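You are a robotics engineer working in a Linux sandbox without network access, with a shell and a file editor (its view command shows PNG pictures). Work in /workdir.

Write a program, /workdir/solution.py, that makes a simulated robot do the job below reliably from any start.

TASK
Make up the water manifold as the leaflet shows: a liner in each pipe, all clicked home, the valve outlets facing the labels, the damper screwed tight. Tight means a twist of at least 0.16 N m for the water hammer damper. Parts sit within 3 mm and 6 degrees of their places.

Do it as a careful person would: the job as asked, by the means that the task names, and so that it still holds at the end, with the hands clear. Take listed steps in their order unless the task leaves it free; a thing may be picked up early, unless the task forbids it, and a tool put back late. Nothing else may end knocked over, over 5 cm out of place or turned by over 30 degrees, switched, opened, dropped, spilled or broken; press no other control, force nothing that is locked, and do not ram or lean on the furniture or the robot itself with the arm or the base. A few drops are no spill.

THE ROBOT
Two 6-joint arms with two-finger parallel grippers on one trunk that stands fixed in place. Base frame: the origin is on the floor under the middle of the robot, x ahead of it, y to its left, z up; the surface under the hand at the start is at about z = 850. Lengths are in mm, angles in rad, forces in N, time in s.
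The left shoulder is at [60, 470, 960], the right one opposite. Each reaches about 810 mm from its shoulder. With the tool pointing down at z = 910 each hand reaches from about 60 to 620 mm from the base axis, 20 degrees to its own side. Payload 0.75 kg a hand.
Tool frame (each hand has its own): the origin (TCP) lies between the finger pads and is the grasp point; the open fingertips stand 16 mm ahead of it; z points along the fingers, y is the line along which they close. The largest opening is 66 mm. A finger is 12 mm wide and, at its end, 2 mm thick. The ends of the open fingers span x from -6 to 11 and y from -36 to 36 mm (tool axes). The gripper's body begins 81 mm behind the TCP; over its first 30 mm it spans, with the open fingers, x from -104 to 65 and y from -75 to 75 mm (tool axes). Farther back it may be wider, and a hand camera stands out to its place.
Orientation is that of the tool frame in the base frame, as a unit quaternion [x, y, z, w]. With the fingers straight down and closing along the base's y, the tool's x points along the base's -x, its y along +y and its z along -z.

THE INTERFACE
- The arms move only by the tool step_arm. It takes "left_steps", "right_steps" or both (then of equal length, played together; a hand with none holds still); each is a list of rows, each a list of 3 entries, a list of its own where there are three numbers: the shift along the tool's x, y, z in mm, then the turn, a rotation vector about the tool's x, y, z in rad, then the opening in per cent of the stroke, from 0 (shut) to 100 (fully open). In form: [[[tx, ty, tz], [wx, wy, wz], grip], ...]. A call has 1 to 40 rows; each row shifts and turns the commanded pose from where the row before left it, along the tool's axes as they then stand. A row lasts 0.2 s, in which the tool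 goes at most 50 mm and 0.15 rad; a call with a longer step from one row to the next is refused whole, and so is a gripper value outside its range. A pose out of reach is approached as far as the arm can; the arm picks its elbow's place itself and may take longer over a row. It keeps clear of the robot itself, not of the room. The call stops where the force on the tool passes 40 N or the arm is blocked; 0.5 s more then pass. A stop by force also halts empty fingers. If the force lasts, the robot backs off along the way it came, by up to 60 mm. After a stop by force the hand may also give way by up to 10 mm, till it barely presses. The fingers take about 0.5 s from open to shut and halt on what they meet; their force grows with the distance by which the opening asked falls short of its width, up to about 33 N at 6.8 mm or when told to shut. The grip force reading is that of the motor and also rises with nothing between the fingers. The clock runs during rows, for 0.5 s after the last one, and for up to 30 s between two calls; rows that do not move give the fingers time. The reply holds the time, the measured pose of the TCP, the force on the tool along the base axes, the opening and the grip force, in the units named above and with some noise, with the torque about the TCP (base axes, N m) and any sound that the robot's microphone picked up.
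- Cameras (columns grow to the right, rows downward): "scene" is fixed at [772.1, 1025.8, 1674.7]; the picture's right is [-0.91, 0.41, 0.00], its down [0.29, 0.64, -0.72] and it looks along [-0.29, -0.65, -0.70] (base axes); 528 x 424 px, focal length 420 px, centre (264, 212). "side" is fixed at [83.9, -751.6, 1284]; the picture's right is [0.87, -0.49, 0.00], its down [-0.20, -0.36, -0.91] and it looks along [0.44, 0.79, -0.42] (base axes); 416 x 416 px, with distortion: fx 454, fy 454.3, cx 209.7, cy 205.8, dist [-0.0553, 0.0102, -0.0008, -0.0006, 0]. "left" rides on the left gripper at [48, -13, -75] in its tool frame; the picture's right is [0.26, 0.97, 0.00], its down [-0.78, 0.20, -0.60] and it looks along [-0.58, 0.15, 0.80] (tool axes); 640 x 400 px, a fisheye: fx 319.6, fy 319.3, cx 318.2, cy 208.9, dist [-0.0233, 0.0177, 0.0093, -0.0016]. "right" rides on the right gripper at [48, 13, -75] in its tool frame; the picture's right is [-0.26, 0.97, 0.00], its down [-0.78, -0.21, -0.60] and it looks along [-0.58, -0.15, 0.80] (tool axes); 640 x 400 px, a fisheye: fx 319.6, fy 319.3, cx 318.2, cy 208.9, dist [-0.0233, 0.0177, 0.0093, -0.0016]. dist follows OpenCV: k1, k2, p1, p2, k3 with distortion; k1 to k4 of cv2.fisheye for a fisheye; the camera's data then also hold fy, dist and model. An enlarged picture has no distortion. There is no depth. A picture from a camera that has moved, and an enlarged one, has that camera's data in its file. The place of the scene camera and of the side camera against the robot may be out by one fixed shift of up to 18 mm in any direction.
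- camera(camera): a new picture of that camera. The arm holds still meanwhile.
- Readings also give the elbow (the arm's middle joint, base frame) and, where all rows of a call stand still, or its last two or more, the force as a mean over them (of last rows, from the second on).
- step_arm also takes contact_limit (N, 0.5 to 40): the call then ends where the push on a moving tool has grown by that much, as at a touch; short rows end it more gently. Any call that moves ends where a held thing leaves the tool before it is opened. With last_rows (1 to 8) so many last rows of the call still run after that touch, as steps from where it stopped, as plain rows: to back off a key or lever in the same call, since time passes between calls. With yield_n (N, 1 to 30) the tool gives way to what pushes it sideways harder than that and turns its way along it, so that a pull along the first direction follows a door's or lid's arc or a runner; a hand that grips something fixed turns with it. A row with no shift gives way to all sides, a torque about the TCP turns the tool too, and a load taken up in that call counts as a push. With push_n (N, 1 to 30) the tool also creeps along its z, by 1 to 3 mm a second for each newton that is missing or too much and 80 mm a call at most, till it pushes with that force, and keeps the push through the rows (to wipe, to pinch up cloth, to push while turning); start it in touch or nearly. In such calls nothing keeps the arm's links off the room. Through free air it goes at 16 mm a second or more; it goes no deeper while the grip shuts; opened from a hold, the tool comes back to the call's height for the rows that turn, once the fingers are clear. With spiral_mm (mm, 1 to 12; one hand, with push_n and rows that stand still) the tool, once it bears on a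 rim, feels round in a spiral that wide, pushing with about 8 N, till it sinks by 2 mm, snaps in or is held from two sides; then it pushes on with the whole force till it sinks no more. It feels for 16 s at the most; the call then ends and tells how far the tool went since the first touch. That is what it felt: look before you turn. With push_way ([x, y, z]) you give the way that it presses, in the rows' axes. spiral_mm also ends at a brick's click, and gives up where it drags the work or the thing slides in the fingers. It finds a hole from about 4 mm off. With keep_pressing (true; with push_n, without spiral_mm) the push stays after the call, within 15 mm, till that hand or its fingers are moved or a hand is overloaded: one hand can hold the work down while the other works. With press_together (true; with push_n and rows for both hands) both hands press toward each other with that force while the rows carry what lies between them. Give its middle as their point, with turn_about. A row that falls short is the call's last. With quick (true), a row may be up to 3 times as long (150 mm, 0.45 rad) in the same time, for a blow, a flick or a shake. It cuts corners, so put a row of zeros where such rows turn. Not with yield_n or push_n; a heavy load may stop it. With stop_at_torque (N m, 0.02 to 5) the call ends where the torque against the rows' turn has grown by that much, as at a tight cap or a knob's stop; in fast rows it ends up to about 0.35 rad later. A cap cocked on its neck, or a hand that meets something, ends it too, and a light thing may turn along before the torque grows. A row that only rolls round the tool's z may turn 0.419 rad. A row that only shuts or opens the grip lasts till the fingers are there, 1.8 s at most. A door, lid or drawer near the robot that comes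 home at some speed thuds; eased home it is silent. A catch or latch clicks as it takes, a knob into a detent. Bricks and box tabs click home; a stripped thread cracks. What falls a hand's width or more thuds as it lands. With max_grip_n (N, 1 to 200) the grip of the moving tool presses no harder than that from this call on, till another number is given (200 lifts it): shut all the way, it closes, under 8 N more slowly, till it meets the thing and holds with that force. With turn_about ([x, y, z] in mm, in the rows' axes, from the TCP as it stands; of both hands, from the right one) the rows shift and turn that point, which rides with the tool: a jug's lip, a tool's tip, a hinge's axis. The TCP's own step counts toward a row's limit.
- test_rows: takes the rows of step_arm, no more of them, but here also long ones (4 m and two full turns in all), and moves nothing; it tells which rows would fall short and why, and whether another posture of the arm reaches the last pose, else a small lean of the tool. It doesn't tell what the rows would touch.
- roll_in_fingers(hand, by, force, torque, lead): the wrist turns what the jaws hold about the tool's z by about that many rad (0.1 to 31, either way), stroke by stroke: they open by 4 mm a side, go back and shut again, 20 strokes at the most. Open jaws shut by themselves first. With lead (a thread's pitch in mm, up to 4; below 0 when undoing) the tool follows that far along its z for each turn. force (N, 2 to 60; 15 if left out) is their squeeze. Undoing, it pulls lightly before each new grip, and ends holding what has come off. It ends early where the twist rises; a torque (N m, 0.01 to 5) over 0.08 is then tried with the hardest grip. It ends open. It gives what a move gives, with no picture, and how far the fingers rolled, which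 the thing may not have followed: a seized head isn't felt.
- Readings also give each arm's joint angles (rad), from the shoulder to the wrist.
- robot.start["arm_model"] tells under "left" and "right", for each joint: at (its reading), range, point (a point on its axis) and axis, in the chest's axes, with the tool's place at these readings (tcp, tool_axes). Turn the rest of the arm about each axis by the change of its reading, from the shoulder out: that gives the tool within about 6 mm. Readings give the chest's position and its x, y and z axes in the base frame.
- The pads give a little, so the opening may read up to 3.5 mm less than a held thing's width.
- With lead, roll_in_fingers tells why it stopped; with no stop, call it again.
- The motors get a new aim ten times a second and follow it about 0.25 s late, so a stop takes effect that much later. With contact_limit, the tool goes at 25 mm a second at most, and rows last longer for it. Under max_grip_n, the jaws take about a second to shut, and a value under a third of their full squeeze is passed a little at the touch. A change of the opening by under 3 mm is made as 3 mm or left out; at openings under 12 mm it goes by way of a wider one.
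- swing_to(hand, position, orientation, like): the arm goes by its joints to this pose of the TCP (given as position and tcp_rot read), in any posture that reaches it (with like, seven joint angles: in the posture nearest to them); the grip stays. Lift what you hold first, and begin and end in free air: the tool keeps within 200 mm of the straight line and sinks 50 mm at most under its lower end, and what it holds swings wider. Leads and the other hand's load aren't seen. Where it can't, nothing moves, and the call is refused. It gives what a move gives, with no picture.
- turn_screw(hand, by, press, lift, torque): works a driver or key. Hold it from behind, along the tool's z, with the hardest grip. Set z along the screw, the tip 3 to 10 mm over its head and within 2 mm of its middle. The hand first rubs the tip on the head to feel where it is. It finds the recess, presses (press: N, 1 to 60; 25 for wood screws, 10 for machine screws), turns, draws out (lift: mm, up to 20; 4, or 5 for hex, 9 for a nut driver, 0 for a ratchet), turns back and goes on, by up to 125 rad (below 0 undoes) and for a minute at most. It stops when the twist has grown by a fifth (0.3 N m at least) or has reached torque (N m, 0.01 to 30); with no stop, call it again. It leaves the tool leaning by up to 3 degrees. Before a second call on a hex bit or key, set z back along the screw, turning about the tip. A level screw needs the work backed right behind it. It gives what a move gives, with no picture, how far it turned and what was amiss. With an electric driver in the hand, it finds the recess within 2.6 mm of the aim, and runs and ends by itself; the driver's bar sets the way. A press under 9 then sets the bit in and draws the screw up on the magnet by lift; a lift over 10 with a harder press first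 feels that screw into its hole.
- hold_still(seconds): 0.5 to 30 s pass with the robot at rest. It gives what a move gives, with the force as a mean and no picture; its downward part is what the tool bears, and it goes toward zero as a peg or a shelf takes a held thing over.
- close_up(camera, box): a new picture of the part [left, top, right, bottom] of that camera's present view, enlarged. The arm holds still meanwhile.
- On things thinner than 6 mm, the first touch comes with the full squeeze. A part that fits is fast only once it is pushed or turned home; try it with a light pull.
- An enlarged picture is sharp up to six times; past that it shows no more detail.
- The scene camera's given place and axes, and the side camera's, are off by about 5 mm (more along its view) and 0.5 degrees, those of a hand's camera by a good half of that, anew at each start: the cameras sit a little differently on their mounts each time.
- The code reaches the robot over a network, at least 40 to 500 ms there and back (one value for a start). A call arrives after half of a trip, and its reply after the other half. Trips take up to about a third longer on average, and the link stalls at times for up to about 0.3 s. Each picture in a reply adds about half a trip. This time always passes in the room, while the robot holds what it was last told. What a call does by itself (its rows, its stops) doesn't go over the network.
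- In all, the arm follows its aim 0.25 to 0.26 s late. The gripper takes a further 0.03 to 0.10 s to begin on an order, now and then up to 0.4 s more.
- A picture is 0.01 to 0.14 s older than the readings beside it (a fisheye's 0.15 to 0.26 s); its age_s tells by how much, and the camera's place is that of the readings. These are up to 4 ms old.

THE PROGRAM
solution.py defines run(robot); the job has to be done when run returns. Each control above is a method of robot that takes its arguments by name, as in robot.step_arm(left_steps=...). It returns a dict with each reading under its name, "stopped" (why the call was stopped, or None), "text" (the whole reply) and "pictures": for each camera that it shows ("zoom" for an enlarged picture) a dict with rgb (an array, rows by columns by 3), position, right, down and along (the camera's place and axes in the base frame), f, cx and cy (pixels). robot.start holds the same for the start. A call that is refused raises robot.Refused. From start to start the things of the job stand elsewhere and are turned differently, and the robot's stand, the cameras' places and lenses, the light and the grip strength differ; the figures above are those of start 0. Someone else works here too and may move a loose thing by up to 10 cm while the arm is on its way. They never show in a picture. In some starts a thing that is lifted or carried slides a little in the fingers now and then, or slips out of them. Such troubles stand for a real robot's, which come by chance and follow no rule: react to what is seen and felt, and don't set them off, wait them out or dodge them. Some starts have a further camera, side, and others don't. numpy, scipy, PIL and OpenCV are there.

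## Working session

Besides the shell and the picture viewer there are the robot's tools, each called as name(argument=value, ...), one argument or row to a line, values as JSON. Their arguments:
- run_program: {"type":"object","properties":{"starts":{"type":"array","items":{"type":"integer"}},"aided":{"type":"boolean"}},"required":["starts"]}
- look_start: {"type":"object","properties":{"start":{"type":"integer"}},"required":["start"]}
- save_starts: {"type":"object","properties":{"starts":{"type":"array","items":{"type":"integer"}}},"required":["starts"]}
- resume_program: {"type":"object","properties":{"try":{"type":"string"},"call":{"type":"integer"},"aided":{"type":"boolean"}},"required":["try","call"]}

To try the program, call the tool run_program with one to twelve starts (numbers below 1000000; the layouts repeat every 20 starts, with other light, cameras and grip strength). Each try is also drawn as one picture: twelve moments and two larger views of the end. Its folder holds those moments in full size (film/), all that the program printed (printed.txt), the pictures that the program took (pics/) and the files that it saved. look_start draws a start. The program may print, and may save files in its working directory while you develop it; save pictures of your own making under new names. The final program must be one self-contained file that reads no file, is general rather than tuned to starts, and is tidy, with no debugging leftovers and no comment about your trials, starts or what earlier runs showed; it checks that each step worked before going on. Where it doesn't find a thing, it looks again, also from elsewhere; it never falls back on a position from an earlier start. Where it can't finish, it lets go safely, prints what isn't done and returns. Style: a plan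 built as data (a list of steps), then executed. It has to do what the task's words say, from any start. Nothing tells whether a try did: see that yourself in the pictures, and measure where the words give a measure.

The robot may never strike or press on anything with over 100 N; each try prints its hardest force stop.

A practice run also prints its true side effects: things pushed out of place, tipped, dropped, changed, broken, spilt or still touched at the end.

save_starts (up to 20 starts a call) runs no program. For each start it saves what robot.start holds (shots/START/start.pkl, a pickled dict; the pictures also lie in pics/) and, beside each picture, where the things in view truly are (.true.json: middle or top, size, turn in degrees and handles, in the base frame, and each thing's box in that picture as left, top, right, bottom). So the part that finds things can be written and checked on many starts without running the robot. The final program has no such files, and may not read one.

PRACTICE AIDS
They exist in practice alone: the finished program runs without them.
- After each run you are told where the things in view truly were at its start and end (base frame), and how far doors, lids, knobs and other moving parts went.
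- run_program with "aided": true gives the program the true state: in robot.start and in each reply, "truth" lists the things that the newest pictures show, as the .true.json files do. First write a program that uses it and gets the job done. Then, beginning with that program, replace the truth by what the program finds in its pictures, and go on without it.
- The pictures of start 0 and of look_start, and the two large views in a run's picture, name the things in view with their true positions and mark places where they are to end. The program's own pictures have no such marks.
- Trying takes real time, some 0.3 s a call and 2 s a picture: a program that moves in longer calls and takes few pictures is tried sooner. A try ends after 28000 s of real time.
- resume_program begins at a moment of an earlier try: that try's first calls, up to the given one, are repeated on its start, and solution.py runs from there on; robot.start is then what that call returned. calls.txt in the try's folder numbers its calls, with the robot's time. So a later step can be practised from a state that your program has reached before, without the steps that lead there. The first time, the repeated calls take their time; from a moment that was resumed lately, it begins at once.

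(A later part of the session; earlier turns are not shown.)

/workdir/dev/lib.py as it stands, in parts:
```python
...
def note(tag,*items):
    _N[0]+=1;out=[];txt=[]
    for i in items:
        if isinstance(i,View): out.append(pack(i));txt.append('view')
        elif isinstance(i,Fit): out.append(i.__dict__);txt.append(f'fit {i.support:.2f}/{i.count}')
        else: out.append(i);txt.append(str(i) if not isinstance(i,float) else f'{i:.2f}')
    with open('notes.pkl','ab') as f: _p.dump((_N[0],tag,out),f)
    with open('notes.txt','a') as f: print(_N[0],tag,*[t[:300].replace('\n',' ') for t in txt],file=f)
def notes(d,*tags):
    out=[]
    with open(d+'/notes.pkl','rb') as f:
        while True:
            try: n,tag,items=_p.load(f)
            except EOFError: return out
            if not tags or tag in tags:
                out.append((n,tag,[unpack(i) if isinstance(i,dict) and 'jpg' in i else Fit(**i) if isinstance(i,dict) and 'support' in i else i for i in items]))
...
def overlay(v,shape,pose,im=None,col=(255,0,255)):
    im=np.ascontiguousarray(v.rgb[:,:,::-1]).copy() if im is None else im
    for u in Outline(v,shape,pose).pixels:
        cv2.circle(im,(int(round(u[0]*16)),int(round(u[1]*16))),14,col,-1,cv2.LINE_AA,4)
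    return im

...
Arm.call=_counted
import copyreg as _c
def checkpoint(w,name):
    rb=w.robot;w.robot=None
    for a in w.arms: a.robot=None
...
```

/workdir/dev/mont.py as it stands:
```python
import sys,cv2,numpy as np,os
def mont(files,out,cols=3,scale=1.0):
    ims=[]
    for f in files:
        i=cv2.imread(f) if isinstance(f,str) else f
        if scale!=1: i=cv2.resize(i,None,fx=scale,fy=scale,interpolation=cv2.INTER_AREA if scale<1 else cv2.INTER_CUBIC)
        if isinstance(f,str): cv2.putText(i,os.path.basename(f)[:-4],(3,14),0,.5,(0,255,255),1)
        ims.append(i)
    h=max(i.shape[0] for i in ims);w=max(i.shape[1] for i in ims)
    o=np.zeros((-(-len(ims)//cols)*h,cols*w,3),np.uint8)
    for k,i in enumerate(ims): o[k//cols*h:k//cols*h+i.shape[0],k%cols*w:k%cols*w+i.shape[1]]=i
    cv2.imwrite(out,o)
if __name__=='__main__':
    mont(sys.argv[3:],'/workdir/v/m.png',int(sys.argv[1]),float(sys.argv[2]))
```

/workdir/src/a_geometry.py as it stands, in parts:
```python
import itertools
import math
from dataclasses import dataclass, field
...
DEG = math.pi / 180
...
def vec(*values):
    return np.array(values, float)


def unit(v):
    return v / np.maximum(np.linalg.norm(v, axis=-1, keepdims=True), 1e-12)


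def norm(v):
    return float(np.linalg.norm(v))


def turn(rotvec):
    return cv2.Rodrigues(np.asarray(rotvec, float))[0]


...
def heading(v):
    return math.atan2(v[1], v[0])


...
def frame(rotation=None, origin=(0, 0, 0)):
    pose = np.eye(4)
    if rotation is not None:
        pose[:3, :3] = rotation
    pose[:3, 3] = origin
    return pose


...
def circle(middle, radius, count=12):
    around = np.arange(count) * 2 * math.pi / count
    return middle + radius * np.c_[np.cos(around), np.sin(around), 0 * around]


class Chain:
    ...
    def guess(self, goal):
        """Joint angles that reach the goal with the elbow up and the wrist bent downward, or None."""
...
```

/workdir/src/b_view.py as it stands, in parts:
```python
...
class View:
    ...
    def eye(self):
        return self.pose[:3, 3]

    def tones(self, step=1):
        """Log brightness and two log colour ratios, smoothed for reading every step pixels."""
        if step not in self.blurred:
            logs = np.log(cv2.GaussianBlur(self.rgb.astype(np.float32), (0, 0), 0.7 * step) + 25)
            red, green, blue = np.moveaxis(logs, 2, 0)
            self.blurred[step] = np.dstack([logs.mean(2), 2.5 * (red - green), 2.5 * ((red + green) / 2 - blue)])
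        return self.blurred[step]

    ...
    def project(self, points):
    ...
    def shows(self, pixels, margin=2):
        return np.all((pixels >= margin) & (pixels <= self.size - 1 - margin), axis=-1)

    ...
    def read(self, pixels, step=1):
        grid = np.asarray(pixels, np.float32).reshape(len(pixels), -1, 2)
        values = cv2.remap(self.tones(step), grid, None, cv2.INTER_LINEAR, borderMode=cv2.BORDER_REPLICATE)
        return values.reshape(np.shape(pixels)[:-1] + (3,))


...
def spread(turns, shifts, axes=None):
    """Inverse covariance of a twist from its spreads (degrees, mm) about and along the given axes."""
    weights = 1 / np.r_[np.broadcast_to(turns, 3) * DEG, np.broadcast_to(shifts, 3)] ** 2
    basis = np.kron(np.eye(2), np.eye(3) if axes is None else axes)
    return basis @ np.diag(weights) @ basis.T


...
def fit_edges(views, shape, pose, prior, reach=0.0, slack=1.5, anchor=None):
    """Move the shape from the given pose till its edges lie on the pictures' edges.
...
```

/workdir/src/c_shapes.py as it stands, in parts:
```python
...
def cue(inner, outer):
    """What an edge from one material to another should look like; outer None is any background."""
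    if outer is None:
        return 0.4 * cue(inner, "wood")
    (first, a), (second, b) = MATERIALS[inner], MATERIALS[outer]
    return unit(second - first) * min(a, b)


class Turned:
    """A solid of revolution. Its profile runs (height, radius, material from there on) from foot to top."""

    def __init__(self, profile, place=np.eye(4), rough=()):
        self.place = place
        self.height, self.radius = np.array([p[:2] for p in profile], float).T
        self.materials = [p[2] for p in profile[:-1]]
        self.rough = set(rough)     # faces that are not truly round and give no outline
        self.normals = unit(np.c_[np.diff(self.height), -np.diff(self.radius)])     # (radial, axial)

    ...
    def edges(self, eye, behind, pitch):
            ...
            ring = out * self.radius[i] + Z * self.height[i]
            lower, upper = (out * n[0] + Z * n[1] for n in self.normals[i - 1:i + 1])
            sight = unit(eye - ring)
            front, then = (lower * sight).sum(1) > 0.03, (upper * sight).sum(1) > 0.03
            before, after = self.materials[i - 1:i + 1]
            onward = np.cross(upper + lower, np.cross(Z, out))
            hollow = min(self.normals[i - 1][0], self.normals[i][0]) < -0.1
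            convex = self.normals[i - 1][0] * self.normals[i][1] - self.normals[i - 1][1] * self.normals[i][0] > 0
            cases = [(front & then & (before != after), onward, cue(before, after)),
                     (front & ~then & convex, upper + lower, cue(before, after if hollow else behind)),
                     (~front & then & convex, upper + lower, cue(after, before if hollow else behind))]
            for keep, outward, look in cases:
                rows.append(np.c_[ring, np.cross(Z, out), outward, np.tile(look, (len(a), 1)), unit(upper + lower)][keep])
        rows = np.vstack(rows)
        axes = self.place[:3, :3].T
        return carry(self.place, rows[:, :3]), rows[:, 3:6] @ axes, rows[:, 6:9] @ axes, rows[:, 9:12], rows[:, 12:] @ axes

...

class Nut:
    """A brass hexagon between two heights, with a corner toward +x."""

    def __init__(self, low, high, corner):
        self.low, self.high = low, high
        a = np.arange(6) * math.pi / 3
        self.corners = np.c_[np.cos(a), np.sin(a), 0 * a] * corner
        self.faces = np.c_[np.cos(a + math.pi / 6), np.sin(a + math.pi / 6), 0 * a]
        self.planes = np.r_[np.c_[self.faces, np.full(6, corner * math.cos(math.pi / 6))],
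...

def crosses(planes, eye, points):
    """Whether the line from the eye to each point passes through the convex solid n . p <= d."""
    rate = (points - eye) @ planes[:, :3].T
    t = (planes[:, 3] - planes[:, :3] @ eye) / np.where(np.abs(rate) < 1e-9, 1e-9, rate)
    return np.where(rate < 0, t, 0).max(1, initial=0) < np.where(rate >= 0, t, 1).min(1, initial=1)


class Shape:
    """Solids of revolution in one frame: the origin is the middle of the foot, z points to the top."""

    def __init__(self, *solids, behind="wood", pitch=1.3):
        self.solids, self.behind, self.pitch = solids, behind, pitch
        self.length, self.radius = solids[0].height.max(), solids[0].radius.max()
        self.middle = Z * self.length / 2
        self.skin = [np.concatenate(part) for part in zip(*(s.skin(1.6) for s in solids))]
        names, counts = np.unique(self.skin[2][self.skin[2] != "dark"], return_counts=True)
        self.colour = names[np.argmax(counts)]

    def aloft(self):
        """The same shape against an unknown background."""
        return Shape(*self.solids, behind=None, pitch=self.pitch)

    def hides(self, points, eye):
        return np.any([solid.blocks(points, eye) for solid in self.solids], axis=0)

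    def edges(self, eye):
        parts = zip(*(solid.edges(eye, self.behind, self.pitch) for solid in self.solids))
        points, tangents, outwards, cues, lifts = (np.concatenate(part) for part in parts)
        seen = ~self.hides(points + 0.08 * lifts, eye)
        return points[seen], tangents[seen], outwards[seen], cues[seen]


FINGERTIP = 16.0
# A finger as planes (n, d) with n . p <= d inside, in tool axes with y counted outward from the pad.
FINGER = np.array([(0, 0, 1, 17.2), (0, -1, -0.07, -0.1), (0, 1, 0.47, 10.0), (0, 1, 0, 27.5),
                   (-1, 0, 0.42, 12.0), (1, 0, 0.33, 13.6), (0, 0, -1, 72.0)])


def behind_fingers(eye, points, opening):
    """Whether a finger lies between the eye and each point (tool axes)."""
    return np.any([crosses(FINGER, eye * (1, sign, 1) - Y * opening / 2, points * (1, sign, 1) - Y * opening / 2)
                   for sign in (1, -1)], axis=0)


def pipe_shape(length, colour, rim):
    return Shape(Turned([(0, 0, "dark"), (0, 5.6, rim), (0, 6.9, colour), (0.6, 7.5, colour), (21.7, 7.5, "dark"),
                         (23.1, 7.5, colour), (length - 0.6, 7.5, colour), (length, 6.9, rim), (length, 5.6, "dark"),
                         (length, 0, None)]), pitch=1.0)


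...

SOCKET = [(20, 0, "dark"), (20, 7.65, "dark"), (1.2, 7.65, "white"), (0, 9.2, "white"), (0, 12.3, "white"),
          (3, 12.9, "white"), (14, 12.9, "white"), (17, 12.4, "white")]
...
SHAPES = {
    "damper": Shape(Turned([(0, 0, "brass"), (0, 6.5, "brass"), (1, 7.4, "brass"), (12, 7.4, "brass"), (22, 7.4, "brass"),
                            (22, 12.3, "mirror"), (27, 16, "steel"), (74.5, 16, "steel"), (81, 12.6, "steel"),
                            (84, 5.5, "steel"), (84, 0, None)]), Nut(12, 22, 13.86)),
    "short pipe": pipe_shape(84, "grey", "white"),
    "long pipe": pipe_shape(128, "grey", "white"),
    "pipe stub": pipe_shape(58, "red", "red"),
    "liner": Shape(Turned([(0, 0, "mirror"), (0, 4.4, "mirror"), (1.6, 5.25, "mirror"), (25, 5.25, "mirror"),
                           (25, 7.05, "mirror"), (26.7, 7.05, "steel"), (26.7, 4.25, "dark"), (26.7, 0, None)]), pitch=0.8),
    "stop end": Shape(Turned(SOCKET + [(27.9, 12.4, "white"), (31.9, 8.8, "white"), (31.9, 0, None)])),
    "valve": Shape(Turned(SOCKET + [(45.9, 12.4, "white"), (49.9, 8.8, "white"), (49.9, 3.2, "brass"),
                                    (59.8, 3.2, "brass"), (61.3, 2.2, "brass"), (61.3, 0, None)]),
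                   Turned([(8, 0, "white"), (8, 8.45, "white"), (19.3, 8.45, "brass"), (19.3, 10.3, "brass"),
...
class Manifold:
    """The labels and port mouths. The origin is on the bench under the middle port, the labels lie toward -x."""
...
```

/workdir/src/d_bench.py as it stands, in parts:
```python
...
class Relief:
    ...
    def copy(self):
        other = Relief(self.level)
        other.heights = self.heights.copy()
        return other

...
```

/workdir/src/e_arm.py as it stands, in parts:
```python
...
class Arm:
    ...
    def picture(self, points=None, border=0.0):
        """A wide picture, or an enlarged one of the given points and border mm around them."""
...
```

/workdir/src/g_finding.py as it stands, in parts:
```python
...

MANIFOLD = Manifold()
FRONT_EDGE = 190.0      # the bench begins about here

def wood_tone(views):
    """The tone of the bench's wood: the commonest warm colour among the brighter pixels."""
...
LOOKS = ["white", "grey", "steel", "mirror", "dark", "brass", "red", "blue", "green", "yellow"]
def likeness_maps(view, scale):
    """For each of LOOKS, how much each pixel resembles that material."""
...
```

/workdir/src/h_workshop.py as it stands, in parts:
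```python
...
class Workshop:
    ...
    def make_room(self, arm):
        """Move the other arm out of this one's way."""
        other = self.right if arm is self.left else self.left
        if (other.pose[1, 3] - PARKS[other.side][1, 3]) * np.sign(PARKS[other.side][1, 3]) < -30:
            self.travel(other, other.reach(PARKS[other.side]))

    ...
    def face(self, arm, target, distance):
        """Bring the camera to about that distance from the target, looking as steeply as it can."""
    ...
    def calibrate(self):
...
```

View /workdir/v/m.png

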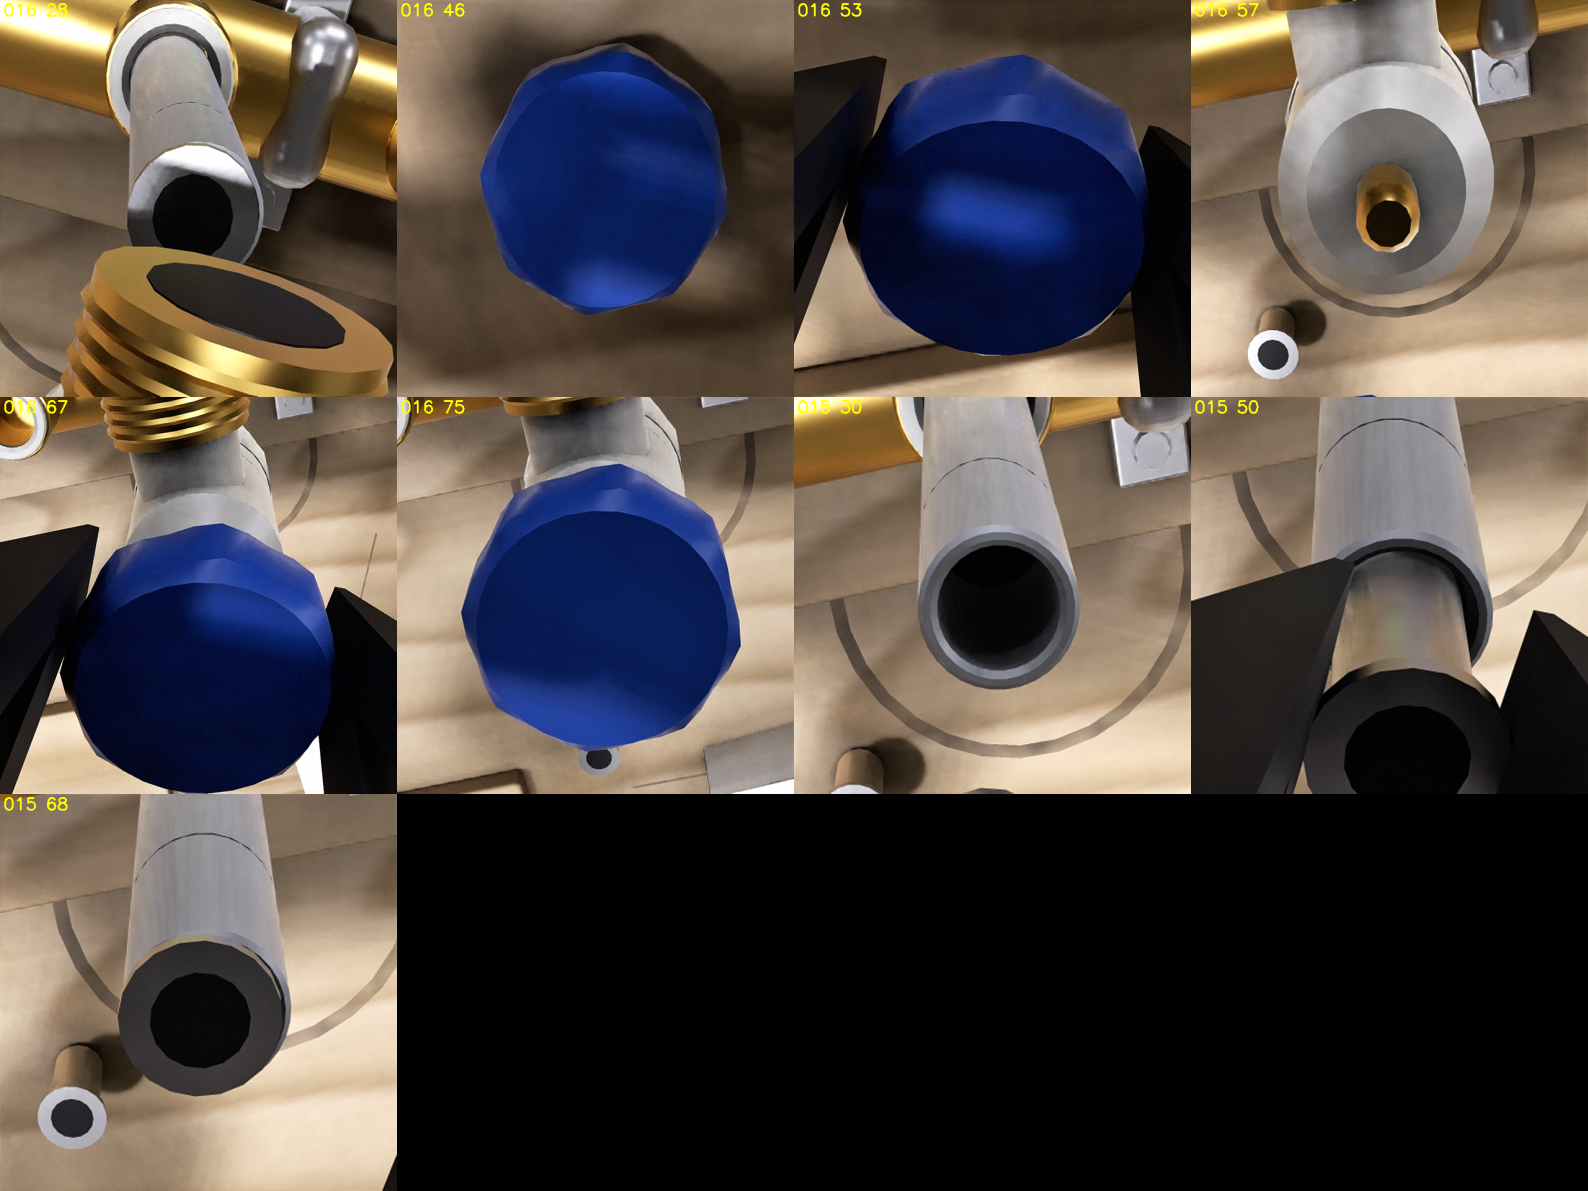

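```bash
cd /workdir; python3 - <<'E'
s=open('src/c_shapes.py').read()
s=s.replace('''    def __init__(self, profile, place=np.eye(4), rough=()):
        self.place = place
''','''    def __init__(self, profile, place=np.eye(4), rough=(), creases=()):
        self.place = place
        self.creases = set(creases)     # rings that show although the material is the same on both sides
''')
s=s.replace('''        self.rough = set(rough)     # faces''','''        self.rough = set(rough)         # faces''')
s=s.replace('''(front & then & (before != after), onward''','''(front & then & (before != after or i in self.creases), onward''')
a=s.index('class Nut:');b=s.index('def crosses(')
s=s[:a]+'''class Prism:
    """A regular prism between two heights, with a corner toward +x."""

    def __init__(self, low, high, corner, sides, material):
        self.low, self.high, self.sides, self.material = low, high, sides, material
        self.corners = circle(np.zeros(3), corner, sides)
        self.faces = unit(self.corners + np.roll(self.corners, -1, 0))
        self.planes = np.r_[np.c_[self.faces, np.full(sides, corner * math.cos(math.pi / sides))],
                            [(0, 0, 1, high), (0, 0, -1, -low)]]

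    def blocks(self, points, eye):
        return crosses(self.planes, eye, points)

    def edges(self, eye, behind, pitch):
        rows, count = [], self.sides
        front = self.planes[:, :3] @ eye > self.planes[:, 3]
        for i, (corner, onward) in enumerate(zip(self.corners, np.roll(self.corners, -1, 0) - self.corners)):
            low, high = corner + Z * self.low, corner + Z * self.high
            for start, line, other in ((low, high - low, (i - 1) % count), (high, onward, count), (low, onward, count + 1)):
                if front[i] != front[other] or front[i] and self.material == "brass":
                    lift = unit(self.planes[i, :3] + self.planes[other, :3])
                    look = cue(self.material, behind) * (front[i] != front[other])
                    share = np.linspace(0.1, 0.9, int(norm(line) / pitch))[:, None]
                    rows.append(np.c_[start + share * line, np.tile(np.r_[line, lift, look, lift], (len(share), 1))])
        return np.split(np.vstack(rows), 5, axis=1)

    def skin(self, pitch):
        u, v = np.mgrid[0.1:1:0.2, self.low + pitch / 2:self.high:pitch].reshape(2, -1, 1)
        points = [a * (1 - u) + b * u + Z * v for a, b in zip(self.corners, np.roll(self.corners, -1, 0))]
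        return np.vstack(points), np.repeat(self.faces, len(u), 0), np.full(self.sides * len(u), self.material)


class Block:
    """A box that hides what is in it or behind it."""

    def __init__(self, low, high):
        self.low, self.high = vec(*low), vec(*high)
        self.planes = np.c_[np.r_[np.eye(3), -np.eye(3)], np.r_[self.high, -self.low]]

    def hides(self, points, eye):
        return crosses(self.planes, eye, points)


'''+s[b:]
a=s.index('class Shape:');b=s.index('FINGERTIP = ')
s=s[:a]+'''class Shape:
    """Solids in one frame: the origin is the middle of the foot, z points to the top."""

    def __init__(self, *solids, behind="wood", pitch=1.3):
        self.solids, self.behind, self.pitch = solids, behind, pitch
        self.length, self.radius = solids[0].height.max(), solids[0].radius.max()
        self.middle = Z * self.length / 2
        self.sunk = -1.0    # what lies under this height is out of sight
        self.skin = [np.concatenate(part) for part in zip(*(s.skin(1.6) for s in solids))]
        names, counts = np.unique(self.skin[2][self.skin[2] != "dark"], return_counts=True)
        self.colour = names[np.argmax(counts)]
        sides = [solid.sides for solid in solids if isinstance(solid, Prism)]
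        self.spins = [k * 2 * math.pi / sides[0] / 3 for k in range(3)] if sides else [0.0]

    def aloft(self):
        """The same shape against an unknown background."""
        other = copy.copy(self)
        other.behind = None
        return other

    def above(self, height):
        """The same shape standing in a hole of that depth."""
        other = copy.copy(self)
        other.sunk, other.skin = height, [part[self.skin[0][:, 2] > height] for part in self.skin]
        other.middle = Z * (height + self.length) / 2
        return other

    def hides(self, points, eye):
        return np.any([solid.blocks(points, eye) for solid in self.solids], axis=0)

    def edges(self, eye):
        parts = zip(*(solid.edges(eye, self.behind, self.pitch) for solid in self.solids))
        points, tangents, outwards, cues, lifts = (np.concatenate(part) for part in parts)
        seen = ~self.hides(points + 0.08 * lifts, eye) & (points[:, 2] > self.sunk)
        return points[seen], tangents[seen], outwards[seen], cues[seen]


'''+s[b:]
a=s.index('def pipe_shape(');b=s.index('SOCKET = ')
s=s[:a]+'''MARK = 22.4             # a pipe has a thick line this far from its foot
LINER_FLANGE = 1.7


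def pipe_shape(length, colour, lined=False):
    wall = [(0.6, 0, "dark"), (0.6, 5.65, colour), (0, 6.2, colour), (0, 6.9, colour), (0.6, 7.5, colour),
            (MARK - 0.7, 7.5, "dark"), (MARK + 0.7, 7.5, colour), (length - 0.6, 7.5, colour)]
    if lined:
        top = length + LINER_FLANGE
        return Shape(Turned(wall + [(length, 7.05, "mirror"), (top, 7.05, "mirror"), (top, 4.25, "dark"), (top, 0, None)],
                            creases=[9]), behind=None, pitch=1.0)
    return Shape(Turned(wall + [(length, 6.9, colour), (length, 6.2, colour), (length - 0.6, 5.65, "dark"),
                                (length - 0.6, 0, None)]), pitch=1.0)


def wheel_shape(colour):
    return Shape(Turned([(0, 0, "dark"), (0, 3.4, colour), (0, 8, colour), (10, 8, colour), (10, 15.2, colour),
                         (11.7, 16.1, colour), (20.8, 16.1, colour), (22.7, 15.2, colour), (22.7, 0, None)],
                        rough=[5], creases=[2, 7]), Prism(11.7, 20.8, 17, 10, colour))


'''+s[b:]
s=s.replace('Nut(12, 22, 13.86)','Prism(12, 22, 13.86, 6, "brass")')
s=s.replace('pipe_shape(84, "grey", "white")','pipe_shape(84, "grey")').replace('pipe_shape(128, "grey", "white")','pipe_shape(128, "grey")').replace('pipe_shape(58, "red", "red")','pipe_shape(58, "red")')
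s=s.replace('(31.9, 8.8, "white"), (31.9, 0, None)])','(31.9, 8.8, "white"), (31.9, 0, None)], creases=[9])')
s=s.replace('(61.3, 2.2, "brass"), (61.3, 0, None)]),','(61.3, 2.2, "brass"), (61.3, 0, None)], creases=[9]),')
open('src/c_shapes.py','w').write(s)
s=open('src/a_geometry.py').read()
s=s.replace("import itertools\n","import copy\nimport itertools\n")
open('src/a_geometry.py','w').write(s)
s=open('src/b_view.py').read()
s+='''

def fit_part(views, shape, pose, prior, reach=0.0, slack=1.5):
    """fit_edges for a part whose corners, if it has any, may lie at any turn about its axis."""
    fits = [fit_edges(views, shape, pose @ frame(turn(Z * spin)), prior, reach, slack) for spin in shape.spins]
    return max(fits, key=lambda fit: fit.support)
'''
open('src/b_view.py','w').write(s)
E
cat > solution.py <<'E'
import sys; sys.path.insert(0,'/workdir/dev')
from lib import *
def run(robot):
    w=Workshop(robot)
    w.calibrate()
    note('cal',w.manifold,{a.side:(a.offsets/DEG,a.twist*[57.3,57.3,57.3,1,1,1]) for a in w.arms},w.left.readings['clock'])
    ys=np.arange(w.manifold[1,3]+330,-500,-120)
    for arm,yy in((w.left,ys[ys>-40]),(w.right,ys[ys<=-40])):
        w.make_room(arm)
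        for i,x in enumerate((280,400,520)):
            for y in yy[::(-1)**i]:
                try: w.face(arm,vec(x,y,855),380)
                except Trouble as e: note('trouble',x,y,str(e));continue
                if arm.wood is None: arm.wood=wood_tone([arm.picture()])
                note('tile',arm.picture(circle(vec(x,y,860),125)),x,y)
                if y>w.manifold[1,3]+150 and i==0: note('wide',arm.picture())
E
python3 -c "
import sys;sys.path.insert(0,'dev')
from lib import *
for k,s in SHAPES.items(): print(k,s.length,s.radius,s.colour,len(s.edges(vec(100,0,200))[0]))
print(len(pipe_shape(84,'grey',True).edges(vec(100,0,200))[0]))"
```

```text
damper 84.0 16.0 steel 188
short pipe 84.0 7.5 grey 290
long pipe 128.0 7.5 grey 377
pipe stub 58.0 7.5 red 238
liner 26.7 7.05 mirror 173
stop end 31.9 12.9 white 145
valve 61.3 12.9 white 274
blue wheel 22.7 16.1 blue 163
green wheel 22.7 16.1 green 163
yellow wheel 22.7 16.1 yellow 163
328
```

run_program(
  starts=[7,8,16,5],
  aided=true,
)

```text
start 7: the program ran to its end; ended at 141 s after 89 calls; force stops 0; side effects: none; picture: runs/021_start7/film.png
truly, at the start (base frame, mm): brass manifold middle [335.0, 130.0, 887.0], turned -90.0 degrees; pipe liner middle [259.0, 170.0, 863.0], turned -87.0 degrees; pipe liner middle [425.0, 306.0, 856.0], turned -169.0 degrees; pipe liner middle [409.0, 91.0, 863.0], turned -43.0 degrees; pipe liner middle [254.0, 240.0, 863.0], turned -48.0 degrees; short pipe middle [374.0, 405.0, 898.0], turned -80.0 degrees; appliance valve middle [359.0, -81.0, 862.0], turned 89.0 degrees; blue handwheel middle [308.0, -152.0, 861.0], turned 79.0 degrees; long pipe middle [417.0, 413.0, 920.0], turned -80.0 degrees; appliance valve middle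 [407.0, -150.0, 862.0], turned 105.0 degrees; green handwheel middle [309.0, -427.0, 861.0], turned 68.0 degrees; short pipe middle [331.0, 398.0, 898.0], turned -80.0 degrees; appliance valve middle [399.0, -216.0, 881.0], turned -46.0 degrees; yellow handwheel middle [245.0, 51.0, 861.0], turned 31.0 degrees; pipe stub middle [428.0, 191.0, 857.0], turned -146.0 degrees; stop end middle [244.0, -148.0, 862.0], turned -122.0 degrees
truly, at the end (base frame, mm): brass manifold middle [335.0, 130.0, 887.0], turned -90.0 degrees; pipe liner middle [259.0, 170.0, 863.0], turned -87.0 degrees; pipe liner middle [425.0, 306.0, 856.0], turned -169.0 degrees; pipe liner middle [409.0, 91.0, 863.0], turned -43.0 degrees; pipe liner middle [254.0, 240.0, 863.0], turned -48.0 degrees; short pipe middle [374.0, 405.0, 898.0], turned -80.0 degrees; appliance valve middle [359.0, -81.0, 862.0], turned 89.0 degrees; blue handwheel middle [308.0, -152.0, 861.0], turned 79.0 degrees; long pipe middle [417.0, 413.0, 920.0], turned -80.0 degrees; appliance valve middle [407.0, -150.0, 862.0], turned 105.0 degrees; green handwheel middle [309.0, -427.0, 861.0], turned 68.0 degrees; short pipe middle [331.0, 398.0, 898.0], turned -80.0 degrees; appliance valve middle [399.0, -216.0, 881.0], turned -46.0 degrees; yellow handwheel middle [245.0, 51.0, 861.0], turned 31.0 degrees; pipe stub middle [428.0, 191.0, 857.0], turned -146.0 degrees; stop end middle [244.0, -148.0, 862.0], turned -122.0 degrees

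start 8: the program ran to its end; ended at 109 s after 89 calls; force stops 0; side effects: none; picture: runs/021_start8/film.png
truly, at the start (base frame, mm): brass manifold middle [335.0, 80.0, 887.0], turned -90.0 degrees; pipe liner middle [327.0, 283.0, 863.0], turned 50.0 degrees; pipe liner middle [229.0, 216.0, 863.0], turned 159.0 degrees; pipe liner middle [443.0, 359.0, 863.0], turned 168.0 degrees; pipe liner middle [422.0, 235.0, 863.0], turned -8.0 degrees; short pipe middle [347.0, 361.0, 898.0], turned -97.0 degrees; appliance valve middle [304.0, -169.0, 881.0], turned -49.0 degrees; blue handwheel middle [424.0, -81.0, 861.0], turned 92.0 degrees; long pipe middle [391.0, 355.0, 920.0], turned -97.0 degrees; appliance valve middle [390.0, -164.0, 862.0], turned 63.0 degrees; green handwheel middle [269.0, -253.0, 861.0], turned 81.0 degrees; short pipe middle [303.0, 367.0, 898.0], turned -97.0 degrees; appliance valve middle [353.0, -269.0, 862.0], turned -161.0 degrees; yellow handwheel middle [426.0, -12.0, 861.0], turned 38.0 degrees; pipe stub middle [436.0, 150.0, 857.0], turned 110.0 degrees; stop end middle [420.0, -305.0, 862.0], turned -135.0 degrees
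truly, at the end (base frame, mm): brass manifold middle [335.0, 80.0, 887.0], turned -90.0 degrees; pipe liner middle [327.0, 283.0, 863.0], turned 50.0 degrees; pipe liner middle [229.0, 216.0, 863.0], turned 159.0 degrees; pipe liner middle [443.0, 359.0, 863.0], turned 168.0 degrees; pipe liner middle [422.0, 235.0, 863.0], turned -8.0 degrees; short pipe middle [347.0, 361.0, 898.0], turned -97.0 degrees; appliance valve middle [304.0, -169.0, 881.0], turned -49.0 degrees; blue handwheel middle [424.0, -81.0, 861.0], turned 92.0 degrees; long pipe middle [391.0, 355.0, 920.0], turned -97.0 degrees; appliance valve middle [390.0, -164.0, 862.0], turned 63.0 degrees; green handwheel middle [269.0, -253.0, 861.0], turned 81.0 degrees; short pipe middle [303.0, 367.0, 898.0], turned -97.0 degrees; appliance valve middle [353.0, -269.0, 862.0], turned -161.0 degrees; yellow handwheel middle [426.0, -12.0, 861.0], turned 38.0 degrees; pipe stub middle [436.0, 150.0, 857.0], turned 110.0 degrees; stop end middle [420.0, -305.0, 862.0], turned -135.0 degrees

start 16: the program ran to its end; ended at 130 s after 95 calls; force stops 0; side effects: none; picture: runs/021_start16/film.png
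truly, at the start (base frame, mm): brass manifold middle [385.0, 230.0, 887.0], turned -90.0 degrees; pipe liner middle [304.0, 309.0, 863.0], turned 8.0 degrees; pipe liner middle [541.0, 267.0, 863.0], turned -3.0 degrees; pipe liner middle [500.0, 407.0, 863.0], turned -36.0 degrees; pipe liner middle [466.0, 303.0, 863.0], turned 104.0 degrees; short pipe middle [402.0, 503.0, 898.0], turned -90.0 degrees; appliance valve middle [366.0, 13.0, 862.0], turned -161.0 degrees; blue handwheel middle [335.0, -80.0, 861.0], turned 86.0 degrees; long pipe middle [446.0, 503.0, 920.0], turned -90.0 degrees; appliance valve middle [456.0, 5.0, 862.0], turned 147.0 degrees; green handwheel middle [449.0, -315.0, 861.0], turned 154.0 degrees; short pipe middle [358.0, 503.0, 898.0], turned -90.0 degrees; appliance valve middle [427.0, -205.0, 862.0], turned 35.0 degrees; yellow handwheel middle [341.0, -275.0, 861.0], turned 170.0 degrees; pipe stub middle [314.0, 503.0, 885.0], turned -90.0 degrees; stop end middle [293.0, 52.0, 862.0], turned -73.0 degrees
truly, at the end (base frame, mm): brass manifold middle [385.0, 230.0, 887.0], turned -90.0 degrees; pipe liner middle [304.0, 309.0, 863.0], turned 8.0 degrees; pipe liner middle [541.0, 267.0, 863.0], turned -3.0 degrees; pipe liner middle [500.0, 407.0, 863.0], turned -36.0 degrees; pipe liner middle [466.0, 303.0, 863.0], turned 104.0 degrees; short pipe middle [402.0, 503.0, 898.0], turned -90.0 degrees; appliance valve middle [366.0, 13.0, 862.0], turned -161.0 degrees; blue handwheel middle [335.0, -80.0, 861.0], turned 86.0 degrees; long pipe middle [446.0, 503.0, 920.0], turned -90.0 degrees; appliance valve middle [456.0, 5.0, 862.0], turned 147.0 degrees; green handwheel middle [449.0, -315.0, 861.0], turned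 154.0 degrees; short pipe middle [358.0, 503.0, 898.0], turned -90.0 degrees; appliance valve middle [427.0, -205.0, 862.0], turned 35.0 degrees; yellow handwheel middle [341.0, -275.0, 861.0], turned 170.0 degrees; pipe stub middle [314.0, 503.0, 885.0], turned -90.0 degrees; stop end middle [293.0, 52.0, 862.0], turned -73.0 degrees

start 5: the program ran to its end; ended at 165 s after 95 calls; force stops 0; side effects: none; picture: runs/021_start5/film.png
truly, at the start (base frame, mm): brass manifold middle [350.0, 144.0, 887.0], turned -89.0 degrees; pipe liner middle [437.0, 268.0, 863.0], turned 146.0 degrees; pipe liner middle [263.0, 162.0, 863.0], turned -147.0 degrees; pipe liner middle [428.0, 203.0, 863.0], turned -176.0 degrees; pipe liner middle [441.0, 360.0, 863.0], turned -88.0 degrees; short pipe middle [352.0, 403.0, 898.0], turned -90.0 degrees; appliance valve middle [250.0, 106.0, 862.0], turned 101.0 degrees; blue handwheel middle [387.0, -121.0, 861.0], turned -178.0 degrees; long pipe middle [396.0, 403.0, 920.0], turned -90.0 degrees; appliance valve middle [274.0, -147.0, 862.0], turned 70.0 degrees; green handwheel middle [402.0, -195.0, 861.0], turned -44.0 degrees; short pipe middle [308.0, 403.0, 898.0], turned -90.0 degrees; appliance valve middle [384.0, -351.0, 862.0], turned 146.0 degrees; yellow handwheel middle [436.0, 15.0, 861.0], turned -93.0 degrees; pipe stub middle [257.0, 439.0, 857.0], turned 171.0 degrees; stop end middle [280.0, -391.0, 862.0], turned -26.0 degrees
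truly, at the end (base frame, mm): brass manifold middle [350.0, 144.0, 887.0], turned -89.0 degrees; pipe liner middle [437.0, 268.0, 863.0], turned 146.0 degrees; pipe liner middle [263.0, 162.0, 863.0], turned -147.0 degrees; pipe liner middle [428.0, 203.0, 863.0], turned -176.0 degrees; pipe liner middle [441.0, 360.0, 863.0], turned -88.0 degrees; short pipe middle [352.0, 403.0, 898.0], turned -90.0 degrees; appliance valve middle [250.0, 106.0, 862.0], turned 101.0 degrees; blue handwheel middle [387.0, -121.0, 861.0], turned -178.0 degrees; long pipe middle [396.0, 403.0, 920.0], turned -90.0 degrees; appliance valve middle [274.0, -147.0, 862.0], turned 70.0 degrees; green handwheel middle [402.0, -195.0, 861.0], turned -44.0 degrees; short pipe middle [308.0, 403.0, 898.0], turned -90.0 degrees; appliance valve middle [384.0, -351.0, 862.0], turned 146.0 degrees; yellow handwheel middle [436.0, 15.0, 861.0], turned -93.0 degrees; pipe stub middle [257.0, 439.0, 857.0], turned 171.0 degrees; stop end middle [280.0, -391.0, 862.0], turned -26.0 degrees
```

```bash
cd /workdir; python3 - <<'E'
s=open('src/c_shapes.py').read()
s+='''

class Leaflet:
    """The page on its stand. The origin is its lower right corner, it runs along +y and leans back toward +x."""

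    SLOPE = vec(148, 0, 268)    # from the lower edge to the upper one
    WIDTH = 440.0
    middle = SLOPE / 2

    def __init__(self):
        up, share = unit(self.SLOPE), np.linspace(0.02, 0.98, 70)[:, None]
        self.rows = np.vstack([np.c_[start + share * line, np.tile(np.r_[line, out, cue("white", behind)], (len(share), 1))]
                               for start, line, out, behind in ((0, self.SLOPE, -Y, None), (0, Y * 240, -up, "wood"),
                                                                (self.SLOPE, Y * 240, up, None))])

    def edges(self, eye):
        return np.split(self.rows, 4, axis=1)
'''
open('src/c_shapes.py','w').write(s)
s=open('src/g_finding.py').read()
s=s.replace("MANIFOLD = Manifold()\n","MANIFOLD, LEAFLET = Manifold(), Leaflet()\n")
s+='''

def find_leaflet(views, corners):
    """The best fit of the leaflet's stand with its corner near any of the given ones."""
    points, _, outwards, _ = (part[::4] for part in LEAFLET.edges(None))
    guesses = []
    whites = [likeness_maps(view, 1)[LOOKS.index("grey")] * (view.tones()[..., 0] > np.percentile(view.tones()[..., 0], 92) - 0.7)
              for view in views]
    for yaw in np.arange(-45, 46, 3) * DEG:
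        inner, outer = (corners[:, None] + (points + sign * 7 * outwards) @ turn(Z * yaw).T for sign in (-1, 1))
        scores = 0
        for view, white in zip(views, whites):
            first, second = (np.rint(view.project(side)).astype(int) for side in (inner, outer))
            seen = view.shows(first) & view.shows(second)
            first, second = first * seen[..., None], second * seen[..., None]
            scores += (white[first[..., 1], first[..., 0]] - white[second[..., 1], second[..., 0]]).sum(1)
        guesses.append((scores.max(), frame(turn(Z * yaw), corners[scores.argmax()])))
    fits = [fit_edges(views, LEAFLET, pose, spread((0.3, 0.3, 4), (8, 8, 1)), 0, 6)
            for _, pose in sorted(guesses, key=lambda guess: -guess[0])[:4]]
    return max(fits, key=lambda fit: fit.support)
'''
open('src/g_finding.py','w').write(s)
E
cat > dev/leaf.py <<'E'
import sys;sys.path.insert(0,'/workdir/dev')
from det import *
ims=[]
for d in sorted(glob.glob('runs/021*'))+sorted(glob.glob('runs/009*'))+['runs/008_start0']:
    N=notes(d,'wide','cal')
    if not N: continue
    M=N[0][2][0];vs=[it[0] for n,t,it in N[1:]]
    if '021' not in d: vs=vs[:1]
    t0=time.time()
    g=np.mgrid[190:420:6,M[1,3]+200:M[1,3]+480:6].reshape(2,-1).T
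    f=find_leaflet(vs,np.c_[g,np.full(len(g),M[2,3])])
    print(d,len(vs),f'{f.support:.2f}',f.count,f.pose[:3,3],heading(f.pose[:3,0])/DEG,f.pose[:3,2],M[:3,3],f'{time.time()-t0:.1f}')
    ims.append(overlay(vs[0],LEAFLET,f.pose))
mont(ims,'v/m.png',3,.82)
E
python3 dev/leaf.py
```

```text
runs/021_start16 2 0.84 326 [280.18 549.84 849.54] -1.861079337429666 [0. 0. 1.] [394.75 232.96 849.79] 0.8
runs/021_start5 2 0.85 255 [252.53 455.75 853.96] 0.0033580377497039343 [ 0.01 -0.01  1.  ] [352.41 141.23 851.58] 0.8
runs/021_start7 2 0.67 267 [236.12 452.6  850.1 ] -2.601194481093102 [0.01 0.   1.  ] [344.79 126.91 851.68] 0.8
runs/021_start8 2 0.82 332 [230.14 412.94 851.77] -1.6165930205233996 [0.02 0.   1.  ] [347.72  81.6  851.8 ] 0.8
runs/009_start11 1 0.80 187 [217.32 411.75 850.6 ] -2.2587526257987633 [0. 0. 1.] [342.62  80.41 850.51] 0.4
runs/009_start13 1 0.91 173 [248.21 399.75 851.87] 3.056184659806403 [ 0.01 -0.02  1.  ] [344.99  81.16 850.96] 0.4
runs/009_start14 1 0.92 156 [260.6  490.72 850.75] 0.591660238743516 [ 0.01 -0.01  1.  ] [391.22 181.64 850.24] 0.4
runs/009_start17 1 0.96 152 [284.74 453.55 851.89] -0.053919910992082286 [0. 0. 1.] [394.93 129.   851.05] 0.4
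runs/009_start19 1 0.97 152 [306.25 502.   853.73] 0.5428260155214616 [ 0. -0.  1.] [393.12 179.84 853.41] 0.4
runs/009_start2 1 0.81 110 [356.47 586.02 850.61] 0.011045279782175187 [ 0. -0.  1.] [373.64 201.74 850.63] 0.4Traceback (most recent call last):
  File "/workdir/dev/leaf.py", line 5, in <module>
    N=notes(d,'wide','cal')
  File "/workdir/dev/lib.py", line 24, in notes
    with open(d+'/notes.pkl','rb') as f:
         ~~~~^^^^^^^^^^^^^^^^^^^^^
FileNotFoundError: [Errno 2] No such file or directory: 'runs/009_start7/notes.pkl'
```

View /workdir/v/m.png

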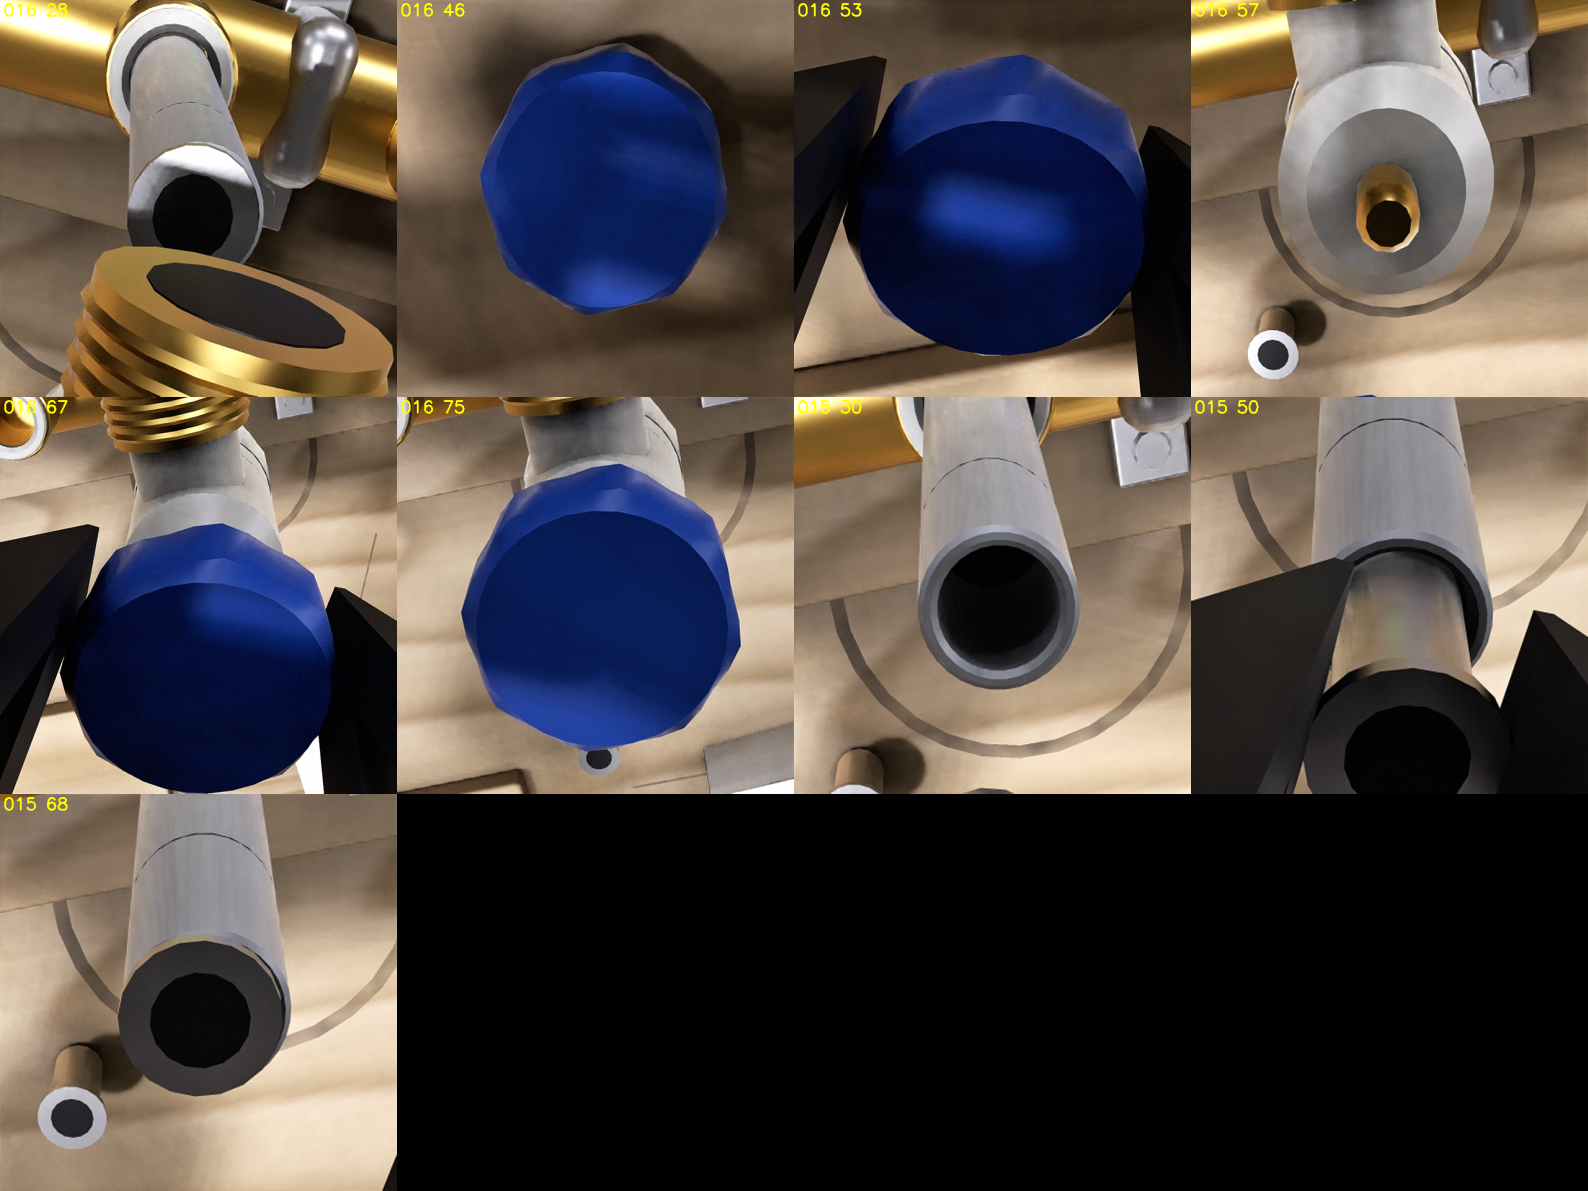

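```bash
cd /workdir; mv runs/009_start7 runs/old_009_7; python3 dev/leaf.py | tail -1
```

```text
runs/008_start0 1 0.95 158 [245.35 439.45 850.61] 4.338135783224252 [0. 0. 1.] [322.71 145.98 850.52] 0.4
```

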